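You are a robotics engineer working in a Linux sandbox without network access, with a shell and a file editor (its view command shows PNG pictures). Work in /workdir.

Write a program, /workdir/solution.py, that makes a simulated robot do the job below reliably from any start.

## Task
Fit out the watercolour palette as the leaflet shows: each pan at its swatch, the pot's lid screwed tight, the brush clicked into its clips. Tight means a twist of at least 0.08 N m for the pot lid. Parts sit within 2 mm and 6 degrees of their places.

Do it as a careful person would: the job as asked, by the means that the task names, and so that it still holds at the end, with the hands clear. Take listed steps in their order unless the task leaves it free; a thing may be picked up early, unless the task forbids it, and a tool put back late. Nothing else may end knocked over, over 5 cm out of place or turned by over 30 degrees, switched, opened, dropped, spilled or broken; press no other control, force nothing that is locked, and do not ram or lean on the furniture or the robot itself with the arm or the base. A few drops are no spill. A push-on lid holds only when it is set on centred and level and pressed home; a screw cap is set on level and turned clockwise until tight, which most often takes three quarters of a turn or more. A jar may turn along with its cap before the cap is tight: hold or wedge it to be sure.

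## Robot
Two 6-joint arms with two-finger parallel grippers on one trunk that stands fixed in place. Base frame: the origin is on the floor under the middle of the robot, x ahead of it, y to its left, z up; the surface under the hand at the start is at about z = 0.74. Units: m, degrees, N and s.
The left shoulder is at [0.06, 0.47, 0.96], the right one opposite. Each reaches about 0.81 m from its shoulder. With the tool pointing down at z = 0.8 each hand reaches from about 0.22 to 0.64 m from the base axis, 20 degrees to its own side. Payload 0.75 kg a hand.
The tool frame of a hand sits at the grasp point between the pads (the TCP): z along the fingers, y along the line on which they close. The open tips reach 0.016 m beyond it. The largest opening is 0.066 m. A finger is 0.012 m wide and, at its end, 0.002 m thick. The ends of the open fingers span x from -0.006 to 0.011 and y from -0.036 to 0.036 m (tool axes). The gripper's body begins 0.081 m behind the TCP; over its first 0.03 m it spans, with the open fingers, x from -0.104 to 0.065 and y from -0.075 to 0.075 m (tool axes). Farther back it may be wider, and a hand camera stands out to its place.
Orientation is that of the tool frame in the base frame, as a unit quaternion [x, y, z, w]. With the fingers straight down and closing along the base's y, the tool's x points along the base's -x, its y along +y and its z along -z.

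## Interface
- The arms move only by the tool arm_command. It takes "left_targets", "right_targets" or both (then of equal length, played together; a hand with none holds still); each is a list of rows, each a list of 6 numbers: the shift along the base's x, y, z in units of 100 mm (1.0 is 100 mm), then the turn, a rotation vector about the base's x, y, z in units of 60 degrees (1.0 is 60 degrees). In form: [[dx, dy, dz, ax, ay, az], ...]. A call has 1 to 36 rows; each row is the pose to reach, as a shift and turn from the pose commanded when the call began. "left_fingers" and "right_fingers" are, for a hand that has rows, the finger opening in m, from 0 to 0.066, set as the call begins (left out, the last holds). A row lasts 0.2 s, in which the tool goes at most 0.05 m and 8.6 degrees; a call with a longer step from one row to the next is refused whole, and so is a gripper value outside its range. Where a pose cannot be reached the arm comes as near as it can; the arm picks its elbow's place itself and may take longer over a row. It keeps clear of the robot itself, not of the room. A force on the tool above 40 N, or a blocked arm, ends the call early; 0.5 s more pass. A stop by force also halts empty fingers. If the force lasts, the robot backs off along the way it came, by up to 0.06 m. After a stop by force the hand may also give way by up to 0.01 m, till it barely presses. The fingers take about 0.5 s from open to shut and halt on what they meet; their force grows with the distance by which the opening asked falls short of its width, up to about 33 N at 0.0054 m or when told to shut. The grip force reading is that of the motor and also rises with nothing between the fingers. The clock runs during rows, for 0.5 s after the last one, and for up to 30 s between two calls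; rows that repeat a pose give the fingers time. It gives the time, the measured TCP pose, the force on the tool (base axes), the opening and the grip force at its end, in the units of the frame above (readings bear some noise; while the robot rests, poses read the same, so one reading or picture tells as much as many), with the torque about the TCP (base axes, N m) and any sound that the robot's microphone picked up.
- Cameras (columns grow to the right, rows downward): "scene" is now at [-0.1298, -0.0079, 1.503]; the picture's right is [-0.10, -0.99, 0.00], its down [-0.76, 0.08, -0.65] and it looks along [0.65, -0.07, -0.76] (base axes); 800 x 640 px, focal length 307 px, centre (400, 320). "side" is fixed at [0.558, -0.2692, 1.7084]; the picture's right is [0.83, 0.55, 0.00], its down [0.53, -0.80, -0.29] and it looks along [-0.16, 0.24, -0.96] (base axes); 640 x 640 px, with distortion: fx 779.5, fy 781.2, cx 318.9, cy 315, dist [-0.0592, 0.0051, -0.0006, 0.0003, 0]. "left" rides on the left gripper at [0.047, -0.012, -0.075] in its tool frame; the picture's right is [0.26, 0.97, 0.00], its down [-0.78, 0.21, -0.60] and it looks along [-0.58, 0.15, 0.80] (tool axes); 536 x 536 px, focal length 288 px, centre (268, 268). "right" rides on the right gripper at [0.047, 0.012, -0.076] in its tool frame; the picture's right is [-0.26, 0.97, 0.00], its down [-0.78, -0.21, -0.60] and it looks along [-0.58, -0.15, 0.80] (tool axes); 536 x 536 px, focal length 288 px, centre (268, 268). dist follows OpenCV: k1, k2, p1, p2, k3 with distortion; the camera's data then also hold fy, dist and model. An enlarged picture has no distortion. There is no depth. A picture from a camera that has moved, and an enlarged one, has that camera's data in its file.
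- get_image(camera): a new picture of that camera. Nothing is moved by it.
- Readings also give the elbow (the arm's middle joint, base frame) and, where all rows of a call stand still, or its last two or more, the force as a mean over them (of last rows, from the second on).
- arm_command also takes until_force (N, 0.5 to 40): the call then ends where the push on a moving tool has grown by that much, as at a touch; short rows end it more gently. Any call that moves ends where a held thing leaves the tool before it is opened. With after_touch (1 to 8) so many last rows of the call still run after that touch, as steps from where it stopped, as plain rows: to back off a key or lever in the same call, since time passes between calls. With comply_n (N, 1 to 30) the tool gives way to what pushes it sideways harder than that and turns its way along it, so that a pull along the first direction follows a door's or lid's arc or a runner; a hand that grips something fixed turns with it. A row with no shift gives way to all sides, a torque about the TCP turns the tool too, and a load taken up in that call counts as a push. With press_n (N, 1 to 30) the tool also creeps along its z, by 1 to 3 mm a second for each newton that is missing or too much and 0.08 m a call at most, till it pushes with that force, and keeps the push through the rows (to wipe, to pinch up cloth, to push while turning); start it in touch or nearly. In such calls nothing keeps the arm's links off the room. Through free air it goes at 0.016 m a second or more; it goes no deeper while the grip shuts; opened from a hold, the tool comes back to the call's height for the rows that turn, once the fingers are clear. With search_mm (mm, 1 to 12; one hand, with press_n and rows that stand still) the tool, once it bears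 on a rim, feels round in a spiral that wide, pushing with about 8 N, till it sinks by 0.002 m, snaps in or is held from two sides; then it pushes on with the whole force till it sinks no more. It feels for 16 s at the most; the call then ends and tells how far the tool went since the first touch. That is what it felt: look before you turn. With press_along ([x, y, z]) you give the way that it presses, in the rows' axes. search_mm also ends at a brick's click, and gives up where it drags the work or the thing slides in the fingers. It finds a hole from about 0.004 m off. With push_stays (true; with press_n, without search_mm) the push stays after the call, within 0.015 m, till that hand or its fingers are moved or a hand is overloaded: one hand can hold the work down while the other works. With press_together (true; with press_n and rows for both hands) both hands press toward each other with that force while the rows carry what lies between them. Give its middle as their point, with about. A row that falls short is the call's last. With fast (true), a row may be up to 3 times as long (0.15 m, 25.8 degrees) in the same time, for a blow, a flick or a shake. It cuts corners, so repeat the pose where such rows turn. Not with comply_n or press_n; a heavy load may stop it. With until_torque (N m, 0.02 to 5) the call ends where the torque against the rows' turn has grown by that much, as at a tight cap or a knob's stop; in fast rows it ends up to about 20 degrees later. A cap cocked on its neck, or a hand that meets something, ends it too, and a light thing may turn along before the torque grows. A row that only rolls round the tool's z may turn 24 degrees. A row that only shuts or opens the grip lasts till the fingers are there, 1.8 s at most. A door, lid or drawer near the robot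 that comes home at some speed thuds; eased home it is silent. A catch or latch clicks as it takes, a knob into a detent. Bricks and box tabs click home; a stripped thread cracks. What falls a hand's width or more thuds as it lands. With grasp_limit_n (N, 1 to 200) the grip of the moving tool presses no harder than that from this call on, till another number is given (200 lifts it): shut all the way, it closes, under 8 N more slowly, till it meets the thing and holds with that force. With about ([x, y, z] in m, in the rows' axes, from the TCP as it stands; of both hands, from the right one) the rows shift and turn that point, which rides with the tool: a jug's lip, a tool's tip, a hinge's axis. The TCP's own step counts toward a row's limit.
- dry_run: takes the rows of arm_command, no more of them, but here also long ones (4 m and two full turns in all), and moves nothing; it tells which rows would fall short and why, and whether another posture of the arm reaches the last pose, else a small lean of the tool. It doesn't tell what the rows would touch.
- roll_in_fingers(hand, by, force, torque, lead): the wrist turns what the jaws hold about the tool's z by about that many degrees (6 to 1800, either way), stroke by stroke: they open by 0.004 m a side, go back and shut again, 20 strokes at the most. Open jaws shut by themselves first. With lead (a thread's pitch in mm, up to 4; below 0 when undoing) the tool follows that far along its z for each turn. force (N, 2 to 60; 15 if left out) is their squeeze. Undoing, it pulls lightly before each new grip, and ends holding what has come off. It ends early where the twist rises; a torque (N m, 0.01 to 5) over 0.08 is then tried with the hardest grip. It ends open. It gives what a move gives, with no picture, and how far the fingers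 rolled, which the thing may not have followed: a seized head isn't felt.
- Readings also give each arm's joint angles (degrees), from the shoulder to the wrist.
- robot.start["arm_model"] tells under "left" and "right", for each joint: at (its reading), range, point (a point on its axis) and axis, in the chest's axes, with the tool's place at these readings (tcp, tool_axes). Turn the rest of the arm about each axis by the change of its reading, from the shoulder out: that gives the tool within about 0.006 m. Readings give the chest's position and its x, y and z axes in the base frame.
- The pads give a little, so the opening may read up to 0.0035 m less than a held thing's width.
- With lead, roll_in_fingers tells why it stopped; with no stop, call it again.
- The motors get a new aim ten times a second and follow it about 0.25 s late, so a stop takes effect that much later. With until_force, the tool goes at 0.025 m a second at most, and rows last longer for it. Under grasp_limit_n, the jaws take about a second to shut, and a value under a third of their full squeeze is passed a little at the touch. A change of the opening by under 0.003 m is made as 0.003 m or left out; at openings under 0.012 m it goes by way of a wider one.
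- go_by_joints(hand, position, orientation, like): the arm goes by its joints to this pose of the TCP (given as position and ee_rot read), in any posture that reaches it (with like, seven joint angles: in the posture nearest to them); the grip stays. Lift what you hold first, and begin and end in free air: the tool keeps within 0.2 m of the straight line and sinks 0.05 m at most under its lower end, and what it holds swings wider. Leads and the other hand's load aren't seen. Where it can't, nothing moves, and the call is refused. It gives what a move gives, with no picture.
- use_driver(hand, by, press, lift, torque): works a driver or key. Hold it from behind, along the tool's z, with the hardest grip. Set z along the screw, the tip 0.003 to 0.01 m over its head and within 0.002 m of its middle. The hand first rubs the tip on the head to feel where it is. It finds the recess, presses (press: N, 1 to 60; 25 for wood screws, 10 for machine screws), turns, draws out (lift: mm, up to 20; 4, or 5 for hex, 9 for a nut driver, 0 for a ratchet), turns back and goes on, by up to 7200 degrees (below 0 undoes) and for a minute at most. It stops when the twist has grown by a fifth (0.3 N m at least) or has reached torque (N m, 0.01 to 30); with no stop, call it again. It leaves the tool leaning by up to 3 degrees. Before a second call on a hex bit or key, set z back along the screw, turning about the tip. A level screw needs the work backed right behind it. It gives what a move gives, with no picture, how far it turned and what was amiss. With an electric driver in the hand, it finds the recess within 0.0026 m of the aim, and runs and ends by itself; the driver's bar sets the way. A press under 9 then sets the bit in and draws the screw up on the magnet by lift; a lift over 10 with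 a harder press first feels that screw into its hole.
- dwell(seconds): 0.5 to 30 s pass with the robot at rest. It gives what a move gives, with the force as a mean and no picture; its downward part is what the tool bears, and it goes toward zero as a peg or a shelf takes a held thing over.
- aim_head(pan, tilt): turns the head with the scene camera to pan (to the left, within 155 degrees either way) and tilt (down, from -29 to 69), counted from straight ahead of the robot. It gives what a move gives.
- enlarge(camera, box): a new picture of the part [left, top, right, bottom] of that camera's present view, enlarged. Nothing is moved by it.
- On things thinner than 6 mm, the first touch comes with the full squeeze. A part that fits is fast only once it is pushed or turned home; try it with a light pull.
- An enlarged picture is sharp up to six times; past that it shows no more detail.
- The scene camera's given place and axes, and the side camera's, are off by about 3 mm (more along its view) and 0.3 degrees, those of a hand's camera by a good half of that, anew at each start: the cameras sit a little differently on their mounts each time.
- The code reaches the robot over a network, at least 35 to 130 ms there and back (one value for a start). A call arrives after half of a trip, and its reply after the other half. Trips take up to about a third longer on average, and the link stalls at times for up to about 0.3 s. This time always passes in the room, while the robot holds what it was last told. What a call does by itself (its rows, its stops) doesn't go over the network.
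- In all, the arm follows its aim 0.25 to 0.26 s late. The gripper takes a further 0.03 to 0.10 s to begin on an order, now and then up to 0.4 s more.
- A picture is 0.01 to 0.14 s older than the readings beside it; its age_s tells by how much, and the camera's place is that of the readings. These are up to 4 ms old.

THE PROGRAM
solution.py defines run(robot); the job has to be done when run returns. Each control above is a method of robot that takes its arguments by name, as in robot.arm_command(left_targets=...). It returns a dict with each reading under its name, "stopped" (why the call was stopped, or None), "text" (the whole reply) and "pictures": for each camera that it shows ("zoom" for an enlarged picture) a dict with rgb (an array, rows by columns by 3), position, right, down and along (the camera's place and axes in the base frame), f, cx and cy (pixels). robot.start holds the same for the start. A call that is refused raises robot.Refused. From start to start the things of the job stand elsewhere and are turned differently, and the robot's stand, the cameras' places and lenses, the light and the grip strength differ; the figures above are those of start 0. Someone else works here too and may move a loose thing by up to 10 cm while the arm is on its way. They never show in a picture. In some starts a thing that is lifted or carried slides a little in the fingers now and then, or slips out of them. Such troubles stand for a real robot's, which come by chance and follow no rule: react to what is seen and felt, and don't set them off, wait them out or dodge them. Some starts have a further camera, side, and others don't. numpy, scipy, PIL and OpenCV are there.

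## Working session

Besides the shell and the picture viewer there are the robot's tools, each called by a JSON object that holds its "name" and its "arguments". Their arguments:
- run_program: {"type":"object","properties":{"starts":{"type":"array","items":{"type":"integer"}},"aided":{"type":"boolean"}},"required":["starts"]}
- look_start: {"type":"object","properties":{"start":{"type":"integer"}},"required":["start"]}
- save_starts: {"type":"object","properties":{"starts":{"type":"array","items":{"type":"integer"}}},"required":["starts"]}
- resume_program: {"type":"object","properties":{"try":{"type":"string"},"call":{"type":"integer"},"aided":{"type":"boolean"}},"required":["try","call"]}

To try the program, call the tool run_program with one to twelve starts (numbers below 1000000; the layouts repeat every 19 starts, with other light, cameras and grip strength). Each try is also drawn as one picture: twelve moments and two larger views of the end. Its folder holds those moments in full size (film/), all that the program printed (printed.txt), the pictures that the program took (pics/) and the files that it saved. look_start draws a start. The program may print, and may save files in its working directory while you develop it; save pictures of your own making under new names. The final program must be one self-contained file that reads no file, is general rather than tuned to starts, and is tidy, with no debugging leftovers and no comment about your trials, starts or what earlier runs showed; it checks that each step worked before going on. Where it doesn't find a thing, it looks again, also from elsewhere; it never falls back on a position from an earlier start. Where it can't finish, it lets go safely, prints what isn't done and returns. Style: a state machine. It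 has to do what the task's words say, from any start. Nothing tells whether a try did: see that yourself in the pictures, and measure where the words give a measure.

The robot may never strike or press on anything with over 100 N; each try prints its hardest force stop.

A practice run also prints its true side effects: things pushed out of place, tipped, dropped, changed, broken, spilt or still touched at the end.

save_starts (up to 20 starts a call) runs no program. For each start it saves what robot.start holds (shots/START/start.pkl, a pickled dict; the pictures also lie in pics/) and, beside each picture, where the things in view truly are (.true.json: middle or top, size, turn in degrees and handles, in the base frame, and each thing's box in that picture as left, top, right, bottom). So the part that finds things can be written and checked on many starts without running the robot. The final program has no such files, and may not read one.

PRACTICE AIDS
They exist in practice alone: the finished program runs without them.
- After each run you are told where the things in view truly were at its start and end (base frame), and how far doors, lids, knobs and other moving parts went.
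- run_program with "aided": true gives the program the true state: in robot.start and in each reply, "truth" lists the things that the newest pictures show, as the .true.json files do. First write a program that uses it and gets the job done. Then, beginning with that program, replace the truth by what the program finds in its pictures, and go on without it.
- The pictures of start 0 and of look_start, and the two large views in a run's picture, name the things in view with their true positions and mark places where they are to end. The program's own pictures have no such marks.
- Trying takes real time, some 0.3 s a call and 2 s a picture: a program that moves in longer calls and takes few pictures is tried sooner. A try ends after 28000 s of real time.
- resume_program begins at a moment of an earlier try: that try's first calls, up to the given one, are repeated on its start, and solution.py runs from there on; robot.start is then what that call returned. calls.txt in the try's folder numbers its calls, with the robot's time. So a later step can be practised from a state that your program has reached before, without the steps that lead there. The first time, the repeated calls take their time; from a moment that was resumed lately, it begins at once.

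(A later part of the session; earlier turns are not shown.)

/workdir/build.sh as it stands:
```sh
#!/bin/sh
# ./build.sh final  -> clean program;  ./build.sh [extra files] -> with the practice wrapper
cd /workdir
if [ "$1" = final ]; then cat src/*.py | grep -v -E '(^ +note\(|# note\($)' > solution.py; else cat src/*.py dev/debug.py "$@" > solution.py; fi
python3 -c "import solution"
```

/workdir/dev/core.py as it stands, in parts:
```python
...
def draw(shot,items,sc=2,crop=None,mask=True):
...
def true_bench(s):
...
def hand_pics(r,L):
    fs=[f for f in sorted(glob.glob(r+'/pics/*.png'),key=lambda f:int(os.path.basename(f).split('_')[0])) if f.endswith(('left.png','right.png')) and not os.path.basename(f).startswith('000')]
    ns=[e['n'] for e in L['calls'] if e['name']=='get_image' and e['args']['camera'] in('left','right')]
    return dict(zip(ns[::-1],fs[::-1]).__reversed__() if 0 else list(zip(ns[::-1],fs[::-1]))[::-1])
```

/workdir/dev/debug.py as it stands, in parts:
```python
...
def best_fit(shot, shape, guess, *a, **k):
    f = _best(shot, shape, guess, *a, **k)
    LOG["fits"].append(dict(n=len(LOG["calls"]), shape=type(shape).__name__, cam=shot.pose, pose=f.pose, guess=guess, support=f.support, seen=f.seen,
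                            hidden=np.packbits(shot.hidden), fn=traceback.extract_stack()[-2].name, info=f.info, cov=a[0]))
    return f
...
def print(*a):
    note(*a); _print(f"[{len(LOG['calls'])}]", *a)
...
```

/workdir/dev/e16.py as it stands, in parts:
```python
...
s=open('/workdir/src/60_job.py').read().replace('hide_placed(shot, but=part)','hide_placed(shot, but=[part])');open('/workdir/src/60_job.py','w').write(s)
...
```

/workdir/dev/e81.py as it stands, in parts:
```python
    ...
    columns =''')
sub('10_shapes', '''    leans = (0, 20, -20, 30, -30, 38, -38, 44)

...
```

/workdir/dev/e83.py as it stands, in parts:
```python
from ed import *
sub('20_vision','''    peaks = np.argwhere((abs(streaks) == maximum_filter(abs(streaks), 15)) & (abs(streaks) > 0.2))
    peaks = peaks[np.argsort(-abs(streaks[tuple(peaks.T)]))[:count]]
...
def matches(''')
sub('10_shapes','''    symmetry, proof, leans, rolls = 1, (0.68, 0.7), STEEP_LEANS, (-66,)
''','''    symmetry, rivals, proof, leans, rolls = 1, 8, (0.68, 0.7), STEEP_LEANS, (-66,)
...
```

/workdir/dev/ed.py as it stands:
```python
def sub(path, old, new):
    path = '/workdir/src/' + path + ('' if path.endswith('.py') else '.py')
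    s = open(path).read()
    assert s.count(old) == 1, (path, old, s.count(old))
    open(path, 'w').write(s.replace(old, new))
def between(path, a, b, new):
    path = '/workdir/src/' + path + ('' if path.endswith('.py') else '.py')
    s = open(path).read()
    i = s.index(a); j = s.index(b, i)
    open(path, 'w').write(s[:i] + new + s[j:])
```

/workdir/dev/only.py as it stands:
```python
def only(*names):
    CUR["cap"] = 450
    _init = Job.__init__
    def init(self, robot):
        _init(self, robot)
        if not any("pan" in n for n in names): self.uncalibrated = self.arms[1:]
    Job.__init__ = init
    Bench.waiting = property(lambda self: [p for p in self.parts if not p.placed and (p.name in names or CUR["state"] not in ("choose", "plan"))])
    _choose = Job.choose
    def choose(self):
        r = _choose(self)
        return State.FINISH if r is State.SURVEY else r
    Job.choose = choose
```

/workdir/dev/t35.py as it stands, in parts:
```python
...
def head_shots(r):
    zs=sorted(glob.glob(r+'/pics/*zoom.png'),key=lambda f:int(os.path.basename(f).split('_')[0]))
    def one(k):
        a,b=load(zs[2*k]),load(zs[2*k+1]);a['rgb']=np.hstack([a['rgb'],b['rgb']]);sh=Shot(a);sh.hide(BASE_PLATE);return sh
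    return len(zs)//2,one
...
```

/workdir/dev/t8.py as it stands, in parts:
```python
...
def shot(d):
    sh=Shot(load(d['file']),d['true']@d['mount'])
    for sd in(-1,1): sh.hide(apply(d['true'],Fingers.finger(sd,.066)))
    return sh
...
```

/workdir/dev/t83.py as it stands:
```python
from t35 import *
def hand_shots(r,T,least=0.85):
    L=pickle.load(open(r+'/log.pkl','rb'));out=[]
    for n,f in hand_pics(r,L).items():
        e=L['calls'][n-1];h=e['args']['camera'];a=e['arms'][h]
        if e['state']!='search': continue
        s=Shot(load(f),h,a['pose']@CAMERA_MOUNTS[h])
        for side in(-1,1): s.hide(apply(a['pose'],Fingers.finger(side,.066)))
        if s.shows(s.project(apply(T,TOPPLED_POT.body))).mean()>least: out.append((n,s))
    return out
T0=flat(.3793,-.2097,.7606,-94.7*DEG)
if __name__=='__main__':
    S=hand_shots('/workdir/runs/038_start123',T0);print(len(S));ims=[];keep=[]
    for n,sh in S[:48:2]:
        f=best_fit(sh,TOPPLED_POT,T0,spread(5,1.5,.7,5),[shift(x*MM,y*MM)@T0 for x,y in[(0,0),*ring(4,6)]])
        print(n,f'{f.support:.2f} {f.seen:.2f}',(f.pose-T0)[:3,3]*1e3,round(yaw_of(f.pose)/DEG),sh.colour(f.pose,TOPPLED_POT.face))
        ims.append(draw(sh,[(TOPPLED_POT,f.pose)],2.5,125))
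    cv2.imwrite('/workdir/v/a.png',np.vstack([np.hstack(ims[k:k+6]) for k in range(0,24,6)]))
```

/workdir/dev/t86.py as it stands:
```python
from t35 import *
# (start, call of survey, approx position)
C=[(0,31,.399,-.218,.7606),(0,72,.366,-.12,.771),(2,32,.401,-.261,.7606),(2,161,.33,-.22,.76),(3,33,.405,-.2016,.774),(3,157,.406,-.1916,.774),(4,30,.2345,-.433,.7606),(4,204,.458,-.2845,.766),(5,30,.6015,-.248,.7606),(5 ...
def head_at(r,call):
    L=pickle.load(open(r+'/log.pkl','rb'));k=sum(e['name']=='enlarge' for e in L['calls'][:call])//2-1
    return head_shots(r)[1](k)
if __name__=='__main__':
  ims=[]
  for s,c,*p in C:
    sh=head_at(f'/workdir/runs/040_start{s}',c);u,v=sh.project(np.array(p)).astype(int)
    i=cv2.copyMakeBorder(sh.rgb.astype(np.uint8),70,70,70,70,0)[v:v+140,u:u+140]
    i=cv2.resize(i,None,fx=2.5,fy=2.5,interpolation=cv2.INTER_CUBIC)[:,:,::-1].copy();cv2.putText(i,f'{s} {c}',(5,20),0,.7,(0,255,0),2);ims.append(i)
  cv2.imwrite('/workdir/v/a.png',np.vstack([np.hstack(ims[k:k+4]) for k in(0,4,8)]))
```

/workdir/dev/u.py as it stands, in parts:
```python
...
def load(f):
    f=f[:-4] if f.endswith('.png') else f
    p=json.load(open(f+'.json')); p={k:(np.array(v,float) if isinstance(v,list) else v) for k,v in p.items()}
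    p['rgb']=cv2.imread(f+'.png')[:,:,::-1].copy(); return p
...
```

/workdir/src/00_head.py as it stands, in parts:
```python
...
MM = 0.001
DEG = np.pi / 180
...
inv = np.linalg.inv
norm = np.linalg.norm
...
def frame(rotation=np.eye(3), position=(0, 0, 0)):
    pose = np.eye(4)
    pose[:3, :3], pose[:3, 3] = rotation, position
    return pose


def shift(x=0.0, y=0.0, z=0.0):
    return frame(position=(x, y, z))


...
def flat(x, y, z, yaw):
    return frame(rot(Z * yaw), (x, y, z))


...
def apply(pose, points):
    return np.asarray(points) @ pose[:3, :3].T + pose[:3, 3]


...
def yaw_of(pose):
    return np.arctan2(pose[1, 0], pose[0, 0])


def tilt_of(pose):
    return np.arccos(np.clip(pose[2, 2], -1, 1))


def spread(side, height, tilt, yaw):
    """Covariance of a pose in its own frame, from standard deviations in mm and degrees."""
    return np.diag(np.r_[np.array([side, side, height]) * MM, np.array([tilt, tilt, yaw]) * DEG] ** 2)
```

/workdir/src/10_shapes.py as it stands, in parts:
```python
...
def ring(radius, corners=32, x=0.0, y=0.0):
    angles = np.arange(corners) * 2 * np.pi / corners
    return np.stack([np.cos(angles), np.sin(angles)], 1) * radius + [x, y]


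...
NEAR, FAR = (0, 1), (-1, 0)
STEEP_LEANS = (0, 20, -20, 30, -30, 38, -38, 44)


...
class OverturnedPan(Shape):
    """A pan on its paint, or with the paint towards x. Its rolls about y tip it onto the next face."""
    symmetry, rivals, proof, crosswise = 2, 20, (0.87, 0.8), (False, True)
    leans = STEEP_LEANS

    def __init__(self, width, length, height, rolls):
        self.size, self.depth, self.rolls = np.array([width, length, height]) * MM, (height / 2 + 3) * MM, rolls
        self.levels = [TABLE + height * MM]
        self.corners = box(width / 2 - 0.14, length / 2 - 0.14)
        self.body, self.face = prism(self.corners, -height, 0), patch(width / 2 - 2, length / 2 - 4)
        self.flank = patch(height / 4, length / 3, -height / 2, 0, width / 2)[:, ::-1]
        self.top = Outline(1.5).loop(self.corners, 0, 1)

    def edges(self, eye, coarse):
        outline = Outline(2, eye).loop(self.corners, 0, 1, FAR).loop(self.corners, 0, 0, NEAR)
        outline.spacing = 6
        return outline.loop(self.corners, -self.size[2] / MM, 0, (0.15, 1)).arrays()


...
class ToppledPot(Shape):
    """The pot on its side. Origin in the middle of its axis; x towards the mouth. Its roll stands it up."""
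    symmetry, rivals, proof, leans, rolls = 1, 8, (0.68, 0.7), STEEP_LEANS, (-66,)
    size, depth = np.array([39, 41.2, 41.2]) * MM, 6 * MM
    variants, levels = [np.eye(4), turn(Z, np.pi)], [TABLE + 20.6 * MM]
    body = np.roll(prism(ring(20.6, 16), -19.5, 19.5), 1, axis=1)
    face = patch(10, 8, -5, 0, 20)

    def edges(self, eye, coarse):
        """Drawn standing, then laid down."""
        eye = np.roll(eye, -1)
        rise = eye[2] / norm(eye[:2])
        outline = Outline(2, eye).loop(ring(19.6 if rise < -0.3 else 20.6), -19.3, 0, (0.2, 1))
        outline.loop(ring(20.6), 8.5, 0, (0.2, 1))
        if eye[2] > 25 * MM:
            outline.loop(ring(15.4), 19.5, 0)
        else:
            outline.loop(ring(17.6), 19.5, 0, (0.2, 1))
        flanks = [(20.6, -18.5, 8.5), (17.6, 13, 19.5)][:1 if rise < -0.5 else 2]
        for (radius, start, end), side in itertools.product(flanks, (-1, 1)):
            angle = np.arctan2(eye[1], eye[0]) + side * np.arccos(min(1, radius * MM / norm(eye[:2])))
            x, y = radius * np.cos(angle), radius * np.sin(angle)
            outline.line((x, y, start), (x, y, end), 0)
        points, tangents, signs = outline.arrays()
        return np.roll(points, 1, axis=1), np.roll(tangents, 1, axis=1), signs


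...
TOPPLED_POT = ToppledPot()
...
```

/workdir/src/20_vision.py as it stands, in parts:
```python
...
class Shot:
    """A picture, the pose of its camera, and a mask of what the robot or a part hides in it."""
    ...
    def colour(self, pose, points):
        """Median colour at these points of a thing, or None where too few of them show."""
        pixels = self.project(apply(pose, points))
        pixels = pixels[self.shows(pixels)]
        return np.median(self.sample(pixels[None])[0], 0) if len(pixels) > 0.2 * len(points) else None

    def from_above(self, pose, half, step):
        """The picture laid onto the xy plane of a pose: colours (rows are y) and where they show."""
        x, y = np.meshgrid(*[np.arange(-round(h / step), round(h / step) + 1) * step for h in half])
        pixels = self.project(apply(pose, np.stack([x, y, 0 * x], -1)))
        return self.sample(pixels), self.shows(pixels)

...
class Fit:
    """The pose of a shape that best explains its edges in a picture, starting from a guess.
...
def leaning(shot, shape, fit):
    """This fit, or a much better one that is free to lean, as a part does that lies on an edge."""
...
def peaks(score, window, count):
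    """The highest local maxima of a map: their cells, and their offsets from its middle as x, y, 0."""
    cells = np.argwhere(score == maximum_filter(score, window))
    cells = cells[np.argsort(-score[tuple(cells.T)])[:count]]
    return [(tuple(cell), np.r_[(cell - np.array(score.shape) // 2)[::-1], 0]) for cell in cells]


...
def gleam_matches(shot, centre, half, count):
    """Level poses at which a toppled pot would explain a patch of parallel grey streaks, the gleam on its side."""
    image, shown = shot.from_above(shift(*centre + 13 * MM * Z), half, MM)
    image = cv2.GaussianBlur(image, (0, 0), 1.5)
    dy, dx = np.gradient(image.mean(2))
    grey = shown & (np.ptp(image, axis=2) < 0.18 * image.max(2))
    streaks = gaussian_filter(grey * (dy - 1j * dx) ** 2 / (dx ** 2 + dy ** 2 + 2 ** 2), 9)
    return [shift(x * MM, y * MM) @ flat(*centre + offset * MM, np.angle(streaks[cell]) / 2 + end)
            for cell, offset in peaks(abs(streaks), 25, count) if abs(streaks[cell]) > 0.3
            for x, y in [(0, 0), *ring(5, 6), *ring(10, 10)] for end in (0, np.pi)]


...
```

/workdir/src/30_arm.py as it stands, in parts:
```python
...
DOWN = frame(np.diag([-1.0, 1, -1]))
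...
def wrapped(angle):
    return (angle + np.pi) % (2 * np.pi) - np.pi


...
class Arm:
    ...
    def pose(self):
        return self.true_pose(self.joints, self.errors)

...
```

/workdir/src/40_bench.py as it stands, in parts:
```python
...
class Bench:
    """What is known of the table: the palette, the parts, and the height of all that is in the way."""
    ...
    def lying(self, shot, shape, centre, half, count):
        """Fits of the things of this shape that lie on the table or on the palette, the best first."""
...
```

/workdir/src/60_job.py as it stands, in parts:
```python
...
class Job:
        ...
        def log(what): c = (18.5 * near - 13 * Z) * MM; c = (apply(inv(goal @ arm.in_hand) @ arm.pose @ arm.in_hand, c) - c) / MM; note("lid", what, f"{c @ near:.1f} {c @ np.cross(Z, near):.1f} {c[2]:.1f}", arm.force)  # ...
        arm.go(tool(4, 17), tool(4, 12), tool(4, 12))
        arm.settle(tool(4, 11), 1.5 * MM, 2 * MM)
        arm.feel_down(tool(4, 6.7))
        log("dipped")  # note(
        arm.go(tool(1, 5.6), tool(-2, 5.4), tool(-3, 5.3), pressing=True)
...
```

View /workdir/v/a.png

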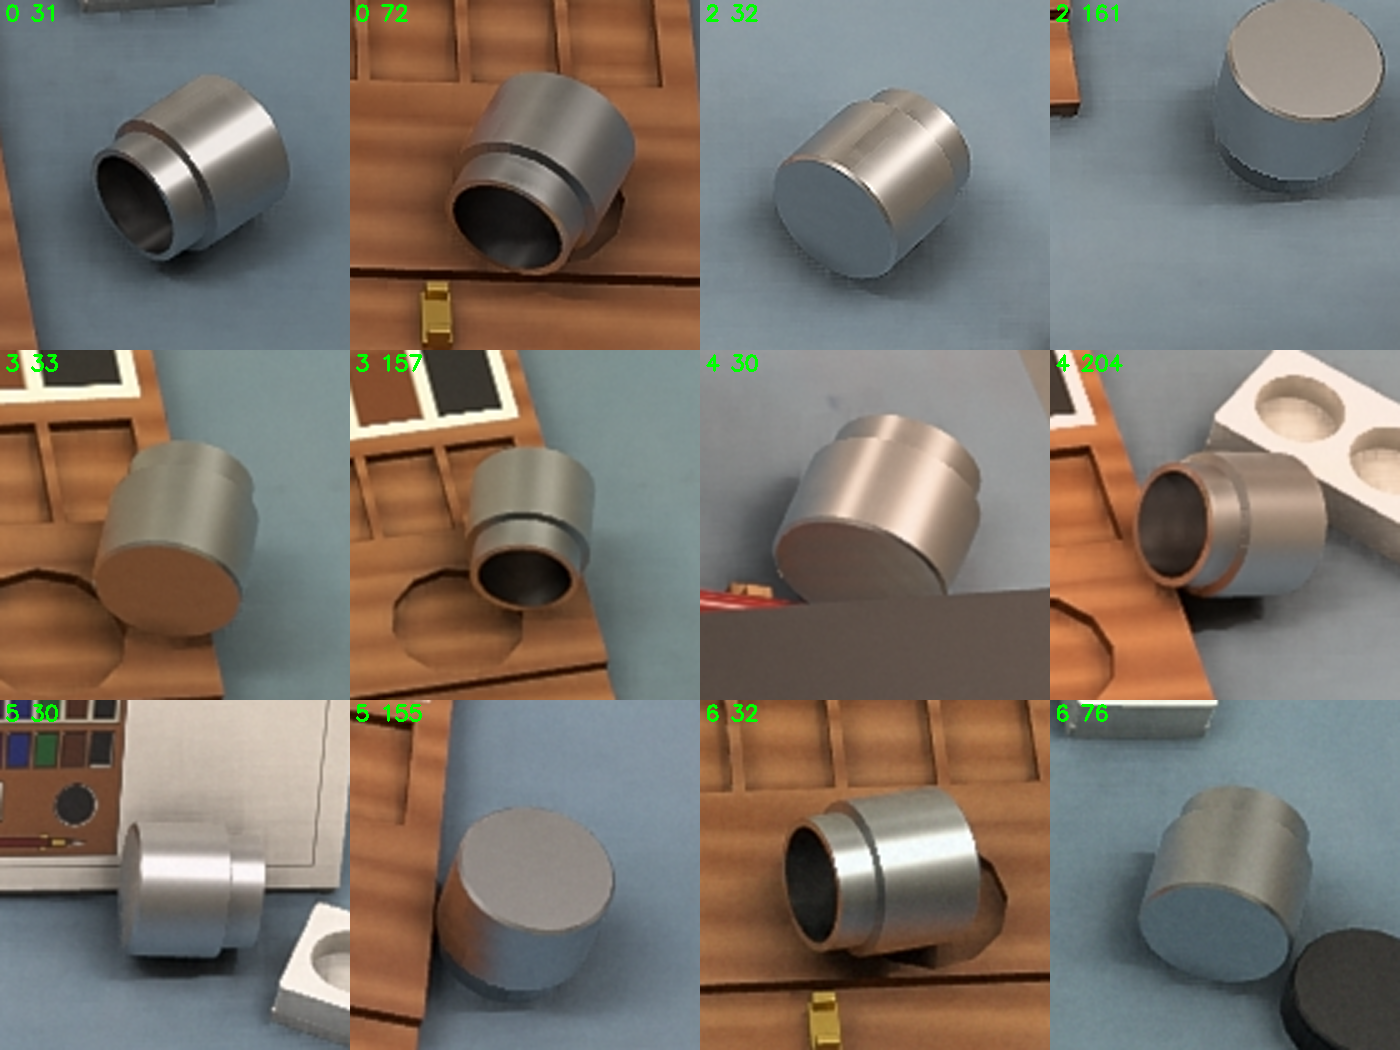

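```bash
cd /workdir/dev && cat > t87.py <<'EOF'
from t86 import *
D=[]
for s,c,*p in C:
    if (s,c) in((2,161),(5,155)): continue
    r=f'/workdir/runs/040_start{s}';L=pickle.load(open(r+'/log.pkl','rb'));hp=hand_pics(r,L)
    fs=[f for f in L['fits'] if f['shape']=='ToppledPot' and f['n']>c and f['fn']=='see_part']
    end=next(e['n'] for e in L['calls'] if e['n']>c and e['state']=='set_down');fs=[f for f in fs if f['n']<end]
    T=fs[-1]['pose']
    if (s,c)==(4,204): T=Fit(Shot(load(hp[fs[-1]['n']]),'right',fs[-1]['cam']),TOPPLED_POT,T,spread(6,6,12,6),(8,5,3,2,1.5,1.5)).pose
    D.append(dict(s=s,c=c,kind='head',shot=head_at(r,c),T=T))
    for f in fs:
        sh=Shot(load(hp[f['n']]),'right',f['cam']);sh.hidden=np.unpackbits(f['hidden'])[:sh.hidden.size].reshape(sh.hidden.shape)
        D.append(dict(s=s,c=f['n'],kind='close',shot=sh,T=T,guess=f['guess'],sup=f['support']))
pickle.dump([{**d,'shot':vars(d['shot'])} for d in D],open('topple.pkl','wb'))
EOF
python3 t87.py && cat > t88.py <<'EOF'
from t35 import *
D=pickle.load(open('topple.pkl','rb'))
for d in D: s=Shot.__new__(Shot);vars(s).update(d['shot']);d['shot']=s
def truefit(d): return leaning(d['shot'],TOPPLED_POT,best_fit(d['shot'],TOPPLED_POT,d['T'],spread(5,1.5,.7,5),[shift(x*MM,y*MM)@d['T'] for x,y in[(0,0),*ring(4,6)]]))
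if __name__=='__main__':
  ims=[]
  for d in D:
    f=truefit(d);sh=d['shot'];eye=apply(inv(f.pose),sh.pose[:3,3]);psi=np.arctan2(eye[0],norm(eye[1:]))/DEG
    print(d['s'],d['c'],d['kind'],f'psi {psi:.0f} {f.support:.2f} {f.seen:.2f} then {d.get("sup",0):.2f}',sh.colour(f.pose,TOPPLED_POT.face))
    if d['kind']=='close' and f.support<.8 or d['kind']=='head':
        i=draw(sh,[(TOPPLED_POT,f.pose)],1.5 if d['kind']=='close' else 3,150);cv2.putText(i,f"{d['s']} {d['c']} {f.support:.2f}",(5,20),0,.7,(0,255,0),2);ims.append(i)
  ims+=[ims[0]*0]*(-len(ims)%5)
  cv2.imwrite('/workdir/v/a.png',np.vstack([np.hstack(ims[k:k+5]) for k in range(0,len(ims),5)]))
EOF
python3 t88.py
```

```text
0 31 head psi 31 0.91 1.00 then 0.00 [132.16 126.16 116.15]
0 34 close psi -6 0.75 1.00 then 0.73 [169.99 165.44 159.87]
0 36 close psi -4 0.79 1.00 then 0.79 [150.44 145.93 137.21]
0 72 head psi 38 0.91 1.00 then 0.00 [127.08 119.89 110.55]
0 76 close psi -3 0.93 1.00 then 0.84 [214.53 212.75 205.03]
0 78 close psi -1 0.87 1.00 then 0.86 [250.77 250.06 249.58]
2 32 head psi -37 0.86 1.00 then 0.00 [160.06 148.74 135.97]
2 69 close psi -7 0.60 1.00 then 0.58 [134.18 129.06 123.24]
2 112 close psi 32 0.93 1.00 then 0.93 [145.31 136.03 129.76]
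2 114 close psi 39 0.93 1.00 then 0.93 [153.95 143.31 133.7 ]
3 33 head psi -40 0.73 1.00 then 0.00 [142.46 138.4  120.88]
3 71 close psi -4 0.64 1.00 then 0.61 [227.   215.46 200.84]
3 115 close psi 35 0.90 1.00 then 0.92 [136.33 126.92 113.85]
3 117 close psi 42 0.93 1.00 then 0.93 [116.05 108.83  95.34]
3 157 head psi 39 0.85 1.00 then 0.00 [142.41 136.59 118.59]
3 198 close psi 35 0.96 1.00 then 0.96 [148.91 139.2  120.03]
3 200 close psi 42 1.00 1.00 then 1.00 [151.63 142.72 122.94]
4 30 head psi -38 0.92 0.92 then 0.00 [193.5 169.  150.5]
4 149 close psi 3 0.71 1.00 then 0.72 [234.06 230.31 226.38]
4 151 close psi 4 0.60 1.00 then 0.60 [221.53 216.88 211.72]
4 165 close psi 33 0.81 1.00 then 0.83 [167.03 155.94 145.03]
4 167 close psi 40 0.92 1.00 then 0.92 [135.01 127.79 118.3 ]
4 204 head psi 40 0.92 1.00 then 0.00 [151.   128.68 112.31]
4 242 close psi -2 0.72 1.00 then 0.75 [150.84 137.   123.21]
4 245 close psi -4 0.69 1.00 then 0.69 [144.01 132.76 119.05]
4 344 close psi 33 0.94 1.00 then 0.94 [161.42 149.47 135.69]
4 348 close psi 41 0.94 1.00 then 0.94 [146.31 136.47 124.22]
5 30 head psi -9 0.65 1.00 then 0.00 [167.38 157.06 146.09]
5 119 close psi 36 0.94 1.00 then 0.94 [206.38 198.47 190.38]
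5 122 close psi 42 0.89 1.00 then 0.89 [199.52 191.69 182.87]
6 32 head psi 26 0.88 1.00 then 0.00 [156.94 154.54 142.46]
6 35 close psi -8 0.91 1.00 then 0.91 [157.82 155.46 149.14]
6 37 close psi -5 0.88 1.00 then 0.88 [169.62 170.   162.62]
6 76 head psi -39 0.72 1.00 then 0.00 [131.89 130.51 118.61]
6 112 close psi -6 0.51 1.00 then 0.51 [201.1  204.65 199.06]
6 154 close psi 35 0.90 1.00 then 0.87 [129.83 128.66 121.64]
6 156 close psi 42 0.93 1.00 then 0.91 [108.47 107.22  99.54]
```

View /workdir/v/a.png

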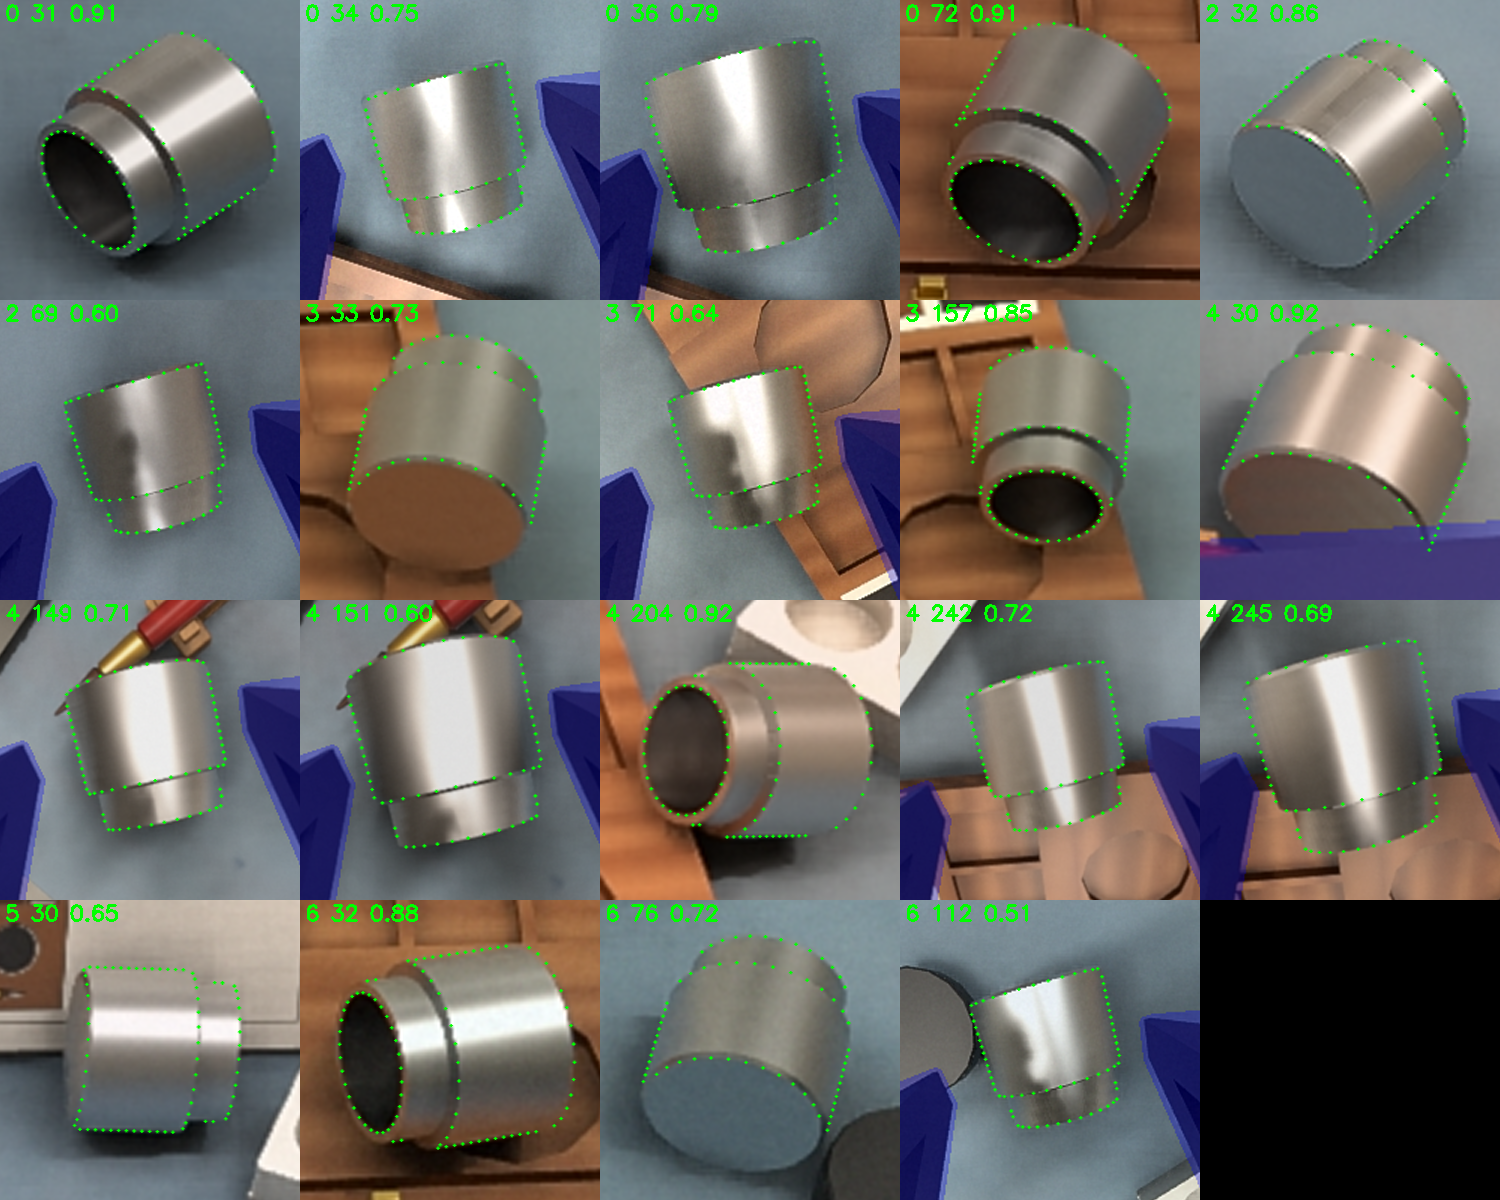

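```bash
cd /workdir/dev && cat > t89.py <<'EOF'
from t88 import *
H=[(d['shot'],truefit(d).pose,f"{d['s']} {d['c']}") for d in D if d['kind']=='head']
n,one=head_shots('/workdir/runs/038_start123');H.append((one(2),flat(.3793,-.2097,.7606,-94.7*DEG),'123'))
def cands(shot,centre,half,thr,eps,blur,sig,lev,wb):
    image, shown = shot.from_above(shift(*centre + lev * MM * Z), half, MM)
    image = cv2.GaussianBlur(image, (0, 0), blur)
    if wb: image=image/np.percentile(image[shown],99,axis=0)*230
    dy, dx = np.gradient(image.mean(2))
    grey = shown & (np.ptp(image, axis=2) < thr * image.max(2))
    st = gaussian_filter(grey * (dy - 1j * dx) ** 2 / (dx ** 2 + dy ** 2 + eps ** 2), sig)
    return [(flat(*centre+o*MM,np.angle(st[c])/2),abs(st[c])) for c,o in peaks(abs(st),25,60)]
for par in [(.18,2,1.5,9,13,0),(.3,2,1.5,9,13,0),(.3,1,1.5,9,13,0),(.3,1,2,8,16,0),(.3,.6,2,8,16,0),(.3,.6,2.5,7,16,0),(.15,.6,2,8,16,1),(.3,1,1.5,6,16,0)]:
    o=[]
    for sh,T,nm in H:
        g=[x for x in cands(sh,np.r_[Bench.MIDDLE,T[2,3]],(.26,.48),*par)];d=[norm((p-T)[:2,3]) for p,_ in g];k=int(np.argmin(d))
        near=sum(p[0,3]<.6 for p,_ in g[:k])
        o.append(f'{k:2d}/{near:2d} {g[k][1]:.2f} {d[k]*1e3:2.0f} {wrapped(2*(yaw_of(g[k][0])-yaw_of(T)))/2/DEG:3.0f}')
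    print(par);print('  ',' | '.join(o))
EOF
python3 t89.py
```

```text
(0.18, 2, 1.5, 9, 13, 0)
    5/ 4 0.53 10  -0 | 25/19 0.36 14  -2 |  5/ 3 0.63  5  -1 | 14/14 0.48 10   3 | 29/29 0.39 16   5 | 59/54 0.26 20  17 | 59/56 0.26 43  33 |  0/ 0 0.62  9   0 |  1/ 1 0.55 12  -8 | 15/ 5 0.44  9   5 |  0/ 0 0.67  7   0
(0.3, 2, 1.5, 9, 13, 0)
   10/ 7 0.52 10  -0 | 51/39 0.36 14  -2 |  6/ 3 0.63  6  -1 | 16/16 0.49  9   2 | 37/32 0.39 15   4 |  0/ 0 0.68  5  -1 | 17/ 8 0.44 48   6 |  3/ 2 0.62  9   0 | 10/10 0.54 12  -7 | 24/12 0.43  8   5 |  1/ 0 0.68  8   1
(0.3, 1, 1.5, 9, 13, 0)
   17/12 0.58 10  -1 | 48/40 0.45 13  -2 |  9/ 5 0.68  5  -1 | 18/18 0.59  8   2 | 36/32 0.50 14   4 | 11/ 5 0.73  5  -1 | 22/12 0.55 49  13 |  5/ 4 0.68  9   0 | 13/12 0.60 12  -7 | 25/15 0.54  7   3 |  6/ 2 0.75  8   1
(0.3, 1, 2, 8, 16, 0)
   19/16 0.65  8  -1 | 49/41 0.52 79 -65 |  7/ 4 0.73  6  -1 | 19/19 0.63  8   1 | 57/49 0.51 14   4 | 14/ 8 0.76  3  -1 | 30/23 0.60 53  12 |  6/ 6 0.77 12   0 | 11/11 0.67 12  -7 | 31/17 0.58  7   5 |  1/ 0 0.82 10   1
(0.3, 0.6, 2, 8, 16, 0)
   25/20 0.67  8  -1 | 50/41 0.58 80 -65 | 13/ 8 0.75  6  -1 | 28/24 0.67  8   2 | 14/14 0.74 44  17 | 15/ 8 0.78  3  -1 | 30/22 0.68 53  16 |  7/ 6 0.79 13   0 | 22/21 0.69 12  -7 | 40/24 0.63  6   4 |  8/ 6 0.84 10   1
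(0.3, 0.6, 2.5, 7, 16, 0)
   28/22 0.74 10  -1 | 56/45 0.63 80 -65 | 15/12 0.80  6  -1 | 28/25 0.71  7  -1 | 17/17 0.80 44  17 | 21/14 0.80  3  -1 | 33/27 0.74 54  15 |  8/ 7 0.86 13   0 | 23/22 0.76 11  -8 | 57/37 0.66  6   2 |  4/ 3 0.89  9   0
(0.15, 0.6, 2, 8, 16, 1)
    7/ 0 0.58 10  -2 | 19/ 9 0.51 11  -2 |  2/ 0 0.76  6  -2 | 10/ 7 0.62  4  -3 | 27/15 0.49 11  -3 |  0/ 0 0.78  3  -1 | 28/12 0.49 12 -18 |  0/ 0 0.79 12   0 |  8/ 0 0.57 14  -9 | 10/ 0 0.62  4  -1 |  0/ 0 0.82  8   0
(0.3, 1, 1.5, 6, 16, 0)
   11/ 9 0.82  9  -1 | 29/28 0.68 11  -2 |  2/ 2 0.88  6  -1 | 19/19 0.74  8  -0 | 45/44 0.69 11   0 |  5/ 2 0.87  2  -1 | 25/21 0.72 52   3 |  3/ 3 0.86 14   1 | 12/12 0.80 14  -8 | 19/ 9 0.73  7   2 |  0/ 0 0.90 11   1
```

```bash
cd /workdir/dev && cat > t90.py <<'EOF'
from t88 import *
import t83
H=[(d['shot'],truefit(d).pose,f"{d['s']} {d['c']}") for d in D if d['kind']=='head']
n,one=head_shots('/workdir/runs/038_start123');H.append((one(2),t83.T0,'123'))
W=[]
for d in D:
    if d['kind']!='head': continue
    r=f"/workdir/runs/040_start{d['s']}";L=pickle.load(open(r+'/log.pkl','rb'));end=next(e['n'] for e in L['calls'] if e['n']>d['c'] and e['state']=='set_down')
    W+=[(s,d['T'],f"{d['s']} {n}") for n,s in t83.hand_shots(r,d['T']) if d['c']<n<end and tilt_of(frame(s.pose[:3,:3])@DOWN)<90*DEG and norm((s.pose-d['T'])[:3,3])<.33]
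W+=[(s,t83.T0,f'123 {n}') for n,s in t83.hand_shots('/workdir/runs/038_start123',t83.T0)[::5]]
print(len(W))
def cands(shot,centre,half,thr,eps,blur,sig,lev,wb):
    image, shown = shot.from_above(shift(*centre + lev * MM * Z), half, MM)
    image = cv2.GaussianBlur(image, (0, 0), blur)
    if wb==1: image=image/np.percentile(image[shown],99,axis=0)*230
    if wb==2: image=image/np.percentile(shot.rgb[::4,::4],98,axis=(0,1))*230
    dy, dx = np.gradient(image.mean(2))
    grey = shown & (np.ptp(image, axis=2) < thr * image.max(2))
    st = gaussian_filter(grey * (dy - 1j * dx) ** 2 / (dx ** 2 + dy ** 2 + eps ** 2), sig)
    return [(flat(*centre+o*MM,np.angle(st[c])/2),abs(st[c])) for c,o in peaks(abs(st),25,60)]
for par in [(.18,2,1.5,9,13,0),(.15,.6,2,8,16,1),(.15,.6,2,8,16,2),(.12,.6,2,8,16,2),(.15,1,1.5,8,16,2),(.15,.6,1.5,10,16,2),(.15,1,1.5,6,16,2),(.18,1,1.5,9,16,2)]:
    print(par)
    for S,half in((H,0),(W,1)):
      o=[]
      for sh,T,nm in S:
        c,h=(np.r_[T[:2,3]+.03,T[2,3]],(.13,.15)) if half or T[2,3]>.768 else (np.r_[Bench.MIDDLE,T[2,3]],(.26,.48))
        g=cands(sh,c,h,*par);ok=[k for k,(p,_) in enumerate(g) if norm((p-T)[:2,3])<.015 and abs(wrapped(2*(yaw_of(p)-yaw_of(T))))/2<10*DEG]
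        o.append(ok[0] if ok else 99)
      print('   ',(np.array(o)<10).sum(),'/',len(o),*o)
EOF
python3 t90.py
```

```text
32
(0.18, 2, 1.5, 9, 13, 0)
    7 / 11 5 7 5 2 99 99 99 0 1 15 0
    25 / 32 1 0 1 99 99 1 99 0 0 99 0 2 4 3 99 2 0 0 0 0 0 0 0 0 0 0 0 99 0 99 0 0
(0.15, 0.6, 2, 8, 16, 1)
    9 / 11 7 3 2 0 6 0 99 0 0 10 0
    25 / 32 0 0 0 99 99 0 1 99 1 99 0 2 1 2 99 2 0 0 0 0 0 0 0 0 0 0 0 99 0 99 0 0
(0.15, 0.6, 2, 8, 16, 2)
    7 / 11 38 7 4 0 8 0 99 5 13 10 0
    27 / 32 0 0 0 1 2 1 2 99 1 99 0 1 1 2 99 5 2 1 0 0 0 0 0 0 0 0 1 99 0 99 1 0
(0.12, 0.6, 2, 8, 16, 2)
    3 / 11 99 12 21 0 4 0 99 99 13 10 99
    25 / 32 1 0 3 1 2 2 1 1 0 99 99 0 1 0 99 99 1 0 0 0 0 0 0 0 0 0 99 99 0 99 0 0
(0.15, 1, 1.5, 8, 16, 2)
    9 / 11 30 2 1 0 3 0 99 2 9 6 0
    28 / 32 0 0 0 0 1 0 0 0 1 99 0 1 2 1 99 3 99 0 0 0 0 0 0 0 0 0 1 0 0 99 1 0
(0.15, 0.6, 1.5, 10, 16, 2)
    9 / 11 29 2 6 0 3 1 99 5 5 7 0
    28 / 32 0 1 0 1 1 0 3 99 2 99 99 1 6 2 0 99 2 1 0 0 0 0 0 0 0 0 1 1 0 3 1 0
(0.15, 1, 1.5, 6, 16, 2)
    8 / 11 39 2 0 0 2 0 99 99 8 5 0
    29 / 32 0 0 0 0 0 0 0 0 1 99 0 1 0 1 1 3 99 0 0 0 0 0 0 0 0 0 0 0 0 99 2 0
(0.18, 1, 1.5, 9, 16, 2)
    10 / 11 0 2 0 0 6 0 99 0 0 6 0
    29 / 32 0 1 0 1 1 0 99 0 1 99 0 1 4 4 99 4 2 1 0 0 0 0 0 0 0 0 1 0 0 3 1 0
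```

```bash
cd /workdir/dev && cat > e85.py <<'EOF'
from ed import *
sub('20_vision','''    image, shown = shot.from_above(shift(*centre + 13 * MM * Z), half, MM)
    image = cv2.GaussianBlur(image, (0, 0), 1.5)
''','''    image, shown = shot.from_above(shift(*centre + 16 * MM * Z), half, MM)
    image = cv2.GaussianBlur(image, (0, 0), 1.5) * 230 / np.percentile(shot.rgb[::4, ::4], 98, axis=(0, 1))
''')
sub('20_vision','(dx ** 2 + dy ** 2 + 2 ** 2), 9)','(dx ** 2 + dy ** 2 + 1), 9)')
sub('10_shapes','''    """The pot on its side. Origin in the middle of its axis; x towards the mouth. Its roll stands it up."""
    symmetry, rivals, proof, leans, rolls = 1, 8, (0.68, 0.7), STEEP_LEANS, (-66,)
''','''    """The pot on its side. Origin in the middle of its axis; x towards the mouth.

    Its roll stands it up. Its leans keep the hand camera from straight above, where its edges hardly show.
    """
    symmetry, rivals, proof, leans, rolls = 1, 8, (0.68, 0.7), (0, -20, -30, -38), (-66,)
''')
sub('10_shapes','''STEEP_LEANS = (0, 20, -20, 30, -30, 38, -38, 44)
''','')
sub('10_shapes','leans = STEEP_LEANS','leans = (0, 20, -20, 30, -30, 38, -38, 44)')
EOF
python3 e85.py && cat > t91.py <<'EOF'
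from t88 import *
for d in D:
    if d['kind']!='head': continue
    b=true_bench(d['s']);sh=d['shot'];T=truefit(d).pose;t=time.process_time()
    fs=b.lying(sh,TOPPLED_POT,b.MIDDLE,(.26,.48),8)
    print(d['s'],d['c'],f'{time.process_time()-t:.0f}s',[(f'{x.support:.2f}',round(norm((x.pose-T)[:2,3])*1e3),round(wrapped(yaw_of(x.pose)-yaw_of(T))/DEG)) for x in fs])
EOF
python3 t91.py
```

```text
0 31 13s [('0.91', 1, 0)]
0 72 13s [('0.92', 2, 0)]
2 32 15s [('0.86', 1, 0)]
3 33 12s []
3 157 11s [('0.91', 6, 0)]
4 30 13s [('0.92', 0, 0)]
4 204 14s []
5 30 13s []
6 32 13s [('0.89', 2, 0)]
6 76 12s [('0.72', 1, 0)]
```

```bash
cd /workdir && cp -r src src_bak_041 && sed -i 's/CUR\["cap"\] = 450/CUR["cap"] = 300/' dev/only.py && ./build.sh dev/only.py dev/x13.py
```

```text
(no output)
```

{"name": "run_program", "arguments": {"starts": [3,6,7,9]}}

```text
start 3: the program ran to its end; ended at 574 s after 218 calls; force stops 0; side effects: none; picture: runs/041_start3/film.png
truly, at the start (base frame, m): watercolour palette middle [0.447, -0.09, 0.748], turned -90.0 degrees; paint pan middle [0.456, 0.126, 0.747], turned 3.0 degrees; paint pan middle [0.384, 0.109, 0.747], turned 33.0 degrees; paint pan middle [0.539, 0.137, 0.747], turned -89.0 degrees; paint pan middle [0.259, 0.038, 0.747], turned 96.0 degrees; paint pan middle [0.301, 0.199, 0.747], turned 98.0 degrees; paint pan middle [0.531, 0.063, 0.747], turned 93.0 degrees; paint pan middle [0.233, 0.148, 0.747], turned -156.0 degrees; paint pan middle [0.469, 0.069, 0.747], turned -13.0 degrees; mixing dish middle [0.51, -0.376, 0.748], turned -36.0 degrees; water pot middle [0.413, -0.305, 0.759], turned -158.0 degrees; pot lid middle [0.331, -0.279, 0.746], turned -45.0 degrees; travel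 brush middle [0.244, -0.284, 0.752], turned -92.0 degrees; brush rest middle [0.245, -0.28, 0.746], turned -92.0 degrees; mould rib middle [0.282, 0.305, 0.747], turned -90.0 degrees; mould rib middle [0.282, 0.35, 0.747], turned -90.0 degrees
truly, at the end (base frame, m): watercolour palette middle [0.446, -0.091, 0.748], turned -90.0 degrees; paint pan middle [0.456, 0.126, 0.747], turned 3.0 degrees; paint pan middle [0.384, 0.109, 0.747], turned 33.0 degrees; paint pan middle [0.539, 0.137, 0.747], turned -89.0 degrees; paint pan middle [0.259, 0.038, 0.747], turned 96.0 degrees; paint pan middle [0.301, 0.199, 0.747], turned 98.0 degrees; paint pan middle [0.531, 0.063, 0.747], turned 93.0 degrees; paint pan middle [0.233, 0.148, 0.747], turned -156.0 degrees; paint pan middle [0.469, 0.069, 0.747], turned -13.0 degrees; mixing dish middle [0.51, -0.376, 0.748], turned -36.0 degrees; water pot middle [0.387, -0.167, 0.768], turned -110.0 degrees; pot lid middle [0.331, -0.279, 0.746], turned -45.0 degrees; travel brush middle [0.244, -0.284, 0.752], turned -92.0 degrees; mould rib middle [0.282, 0.44, 0.747], turned -90.0 degrees; mould rib middle [0.282, 0.395, 0.747], turned -90.0 degrees; mould rib middle [0.282, 0.35, 0.747], turned -90.0 degrees
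[27] insert: dropped pot
[104] insert: dropped pot
[218] Not done: pan 1, pan 2, pan 3, pan 4, pan 5, pan 6, pan 7, pan 8, mixing dish, lid, brush

start 6: the program ran to its end; ended at 288 s after 128 calls; force stops 0; side effects: none; picture: runs/041_start6/film.png
truly, at the start (base frame, m): watercolour palette middle [0.424, -0.055, 0.748], turned -91.0 degrees; paint pan middle [0.57, 0.1, 0.747], turned 91.0 degrees; paint pan middle [0.252, 0.009, 0.747], turned 26.0 degrees; paint pan middle [0.564, 0.198, 0.747], turned 104.0 degrees; paint pan middle [0.228, 0.118, 0.747], turned 97.0 degrees; paint pan middle [0.447, 0.206, 0.747], turned 159.0 degrees; paint pan middle [0.499, 0.129, 0.747], turned -14.0 degrees; paint pan middle [0.22, 0.188, 0.747], turned -107.0 degrees; paint pan middle [0.354, 0.115, 0.747], turned -130.0 degrees; mixing dish middle [0.507, -0.243, 0.748], turned -178.0 degrees; water pot middle [0.24, -0.117, 0.759], turned 161.0 degrees; pot lid middle [0.364, -0.289, 0.746], turned 94.0 degrees; travel brush middle [0.241, -0.277, 0.752], turned -105.0 degrees; brush rest middle [0.243, -0.274, 0.746], turned -105.0 degrees; mould rib middle [0.282, 0.355, 0.747], turned -90.0 degrees; mould rib middle [0.282, 0.4, 0.747], turned -90.0 degrees
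truly, at the end (base frame, m): watercolour palette middle [0.424, -0.055, 0.748], turned -91.0 degrees; paint pan middle [0.57, 0.1, 0.747], turned 91.0 degrees; paint pan middle [0.252, 0.009, 0.747], turned 26.0 degrees; paint pan middle [0.564, 0.198, 0.747], turned 104.0 degrees; paint pan middle [0.228, 0.118, 0.747], turned 97.0 degrees; paint pan middle [0.447, 0.206, 0.747], turned 159.0 degrees; paint pan middle [0.499, 0.129, 0.747], turned -14.0 degrees; paint pan middle [0.22, 0.188, 0.747], turned -107.0 degrees; paint pan middle [0.354, 0.115, 0.747], turned -130.0 degrees; mixing dish middle [0.507, -0.243, 0.748], turned -178.0 degrees; water pot middle [0.363, -0.129, 0.768], turned 93.0 degrees; pot lid middle [0.364, -0.289, 0.746], turned 94.0 degrees; travel brush middle [0.239, -0.281, 0.752], turned -105.0 degrees; mould rib middle [0.282, 0.445, 0.747], turned -90.0 degrees; mould rib middle [0.282, 0.4, 0.747], turned -90.0 degrees; mould rib middle [0.282, 0.49, 0.747], turned -90.0 degrees
[27] insert: dropped pot
[77] insert: dropped pot
[128] Not done: pan 1, pan 2, pan 3, pan 4, pan 5, pan 6, pan 7, pan 8, mixing dish, lid, brush

start 7: the program ran to its end; ended at 986 s after 300 calls; force stops 0; side effects: none; picture: runs/041_start7/film.png
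truly, at the start (base frame, m): watercolour palette middle [0.44, -0.011, 0.748], turned -95.0 degrees; paint pan middle [0.473, 0.226, 0.747], turned -168.0 degrees; paint pan middle [0.282, 0.162, 0.747], turned -78.0 degrees; paint pan middle [0.403, 0.319, 0.747], turned 100.0 degrees; paint pan middle [0.24, 0.001, 0.747], turned 142.0 degrees; paint pan middle [0.348, 0.194, 0.747], turned -114.0 degrees; paint pan middle [0.498, 0.164, 0.747], turned 178.0 degrees; paint pan middle [0.321, 0.282, 0.747], turned -176.0 degrees; paint pan middle [0.417, 0.165, 0.747], turned 63.0 degrees; mixing dish middle [0.515, -0.26, 0.748], turned 42.0 degrees; water pot middle [0.223, -0.101, 0.759], turned 33.0 degrees; pot lid middle [0.388, -0.22, 0.746], turned 150.0 degrees; travel brush middle [0.263, -0.24, 0.752], turned -79.0 degrees; brush rest middle [0.262, -0.236, 0.746], turned -79.0 degrees; mould rib middle [0.282, 0.405, 0.747], turned -90.0 degrees; palette leaflet middle [0.711, 0.049, 0.873], turned -86.0 degrees
truly, at the end (base frame, m): 
[29] insert: dropped pot
[73] insert: dropped pot
[185] search: the pot is nowhere to be seen
[299] search: the pot is nowhere to be seen
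Traceback (most recent call last):
  File "solution.py", line 1891, in run
    _run(robot)
    ~~~~^^^^^^^
  File "solution.py", line 1842, in run
    Job(robot).run()
    ~~~~~~~~~~~~~~^^
  File "solution.py", line 1337, in run
    state = getattr(self, state.name.lower())()
  File "solution.py", line 1878, in g
    r = f(self)
  File "solution.py", line 1552, in survey
    bench, shot = self.bench, self.head_shot()
                              ~~~~~~~~~~~~~~^^
  File "solution.py", line 1396, in head_shot
    self.link.call("aim_head", pan=-4 + 6 * (self.troubles % 3 - 1) * (self.troubles > 1), tilt=55)
    ~~~~~~~~~~~~~~^^^^^^^^^^^^^^^^^^^^^^^^^^^^^^^^^^^^^^^^^^^^^^^^^^^^^^^^^^^^^^^^^^^^^^^^^^^^^^^^^
  File "solution.py", line 1853, in _dcall
    raise RuntimeError("practice cap on calls")
RuntimeError: practice cap on calls

start 9: the program ran to its end; ended at 287 s after 129 calls; force stops 0; side effects: none; picture: runs/041_start9/film.png
truly, at the start (base frame, m): watercolour palette middle [0.42, -0.05, 0.748], turned -90.0 degrees; paint pan middle [0.42, 0.2, 0.747], turned -71.0 degrees; paint pan middle [0.391, 0.123, 0.747], turned 136.0 degrees; paint pan middle [0.552, 0.174, 0.747], turned -41.0 degrees; paint pan middle [0.231, 0.088, 0.747], turned 161.0 degrees; paint pan middle [0.246, 0.188, 0.747], turned -120.0 degrees; paint pan middle [0.518, 0.117, 0.747], turned 117.0 degrees; paint pan middle [0.255, 0.284, 0.747], turned 173.0 degrees; paint pan middle [0.487, 0.216, 0.747], turned 129.0 degrees; mixing dish middle [0.517, -0.285, 0.748], turned -122.0 degrees; water pot middle [0.407, -0.231, 0.759], turned -73.0 degrees; pot lid middle [0.399, -0.325, 0.746], turned 170.0 degrees; travel brush middle [0.232, -0.211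, 0.752], turned -81.0 degrees; brush rest middle [0.232, -0.207, 0.746], turned -81.0 degrees; mould rib middle [0.282, 0.355, 0.747], turned -90.0 degrees; deckle frame middle [0.47, 0.405, 0.746], turned -90.0 degrees
truly, at the end (base frame, m): watercolour palette middle [0.42, -0.05, 0.748], turned -90.0 degrees; paint pan middle [0.42, 0.2, 0.747], turned -71.0 degrees; paint pan middle [0.391, 0.123, 0.747], turned 136.0 degrees; paint pan middle [0.552, 0.174, 0.747], turned -41.0 degrees; paint pan middle [0.231, 0.088, 0.747], turned 161.0 degrees; paint pan middle [0.246, 0.188, 0.747], turned -120.0 degrees; paint pan middle [0.518, 0.117, 0.747], turned 117.0 degrees; paint pan middle [0.255, 0.284, 0.747], turned 173.0 degrees; paint pan middle [0.487, 0.216, 0.747], turned 129.0 degrees; mixing dish middle [0.517, -0.285, 0.748], turned -122.0 degrees; water pot middle [0.361, -0.125, 0.768], turned 24.0 degrees; pot lid middle [0.399, -0.325, 0.746], turned 170.0 degrees; travel brush middle [0.232, -0.211, 0.752], turned -81.0 degrees; mould rib middle [0.282, 0.4, 0.747], turned -90.0 degrees; mould rib middle [0.282, 0.445, 0.747], turned -90.0 degrees; mould rib middle [0.282, 0.355, 0.747], turned -90.0 degrees
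[27] insert: dropped pot
[74] insert: dropped pot
[129] Not done: pan 1, pan 2, pan 3, pan 4, pan 5, pan 6, pan 7, pan 8, mixing dish, lid, brush
```

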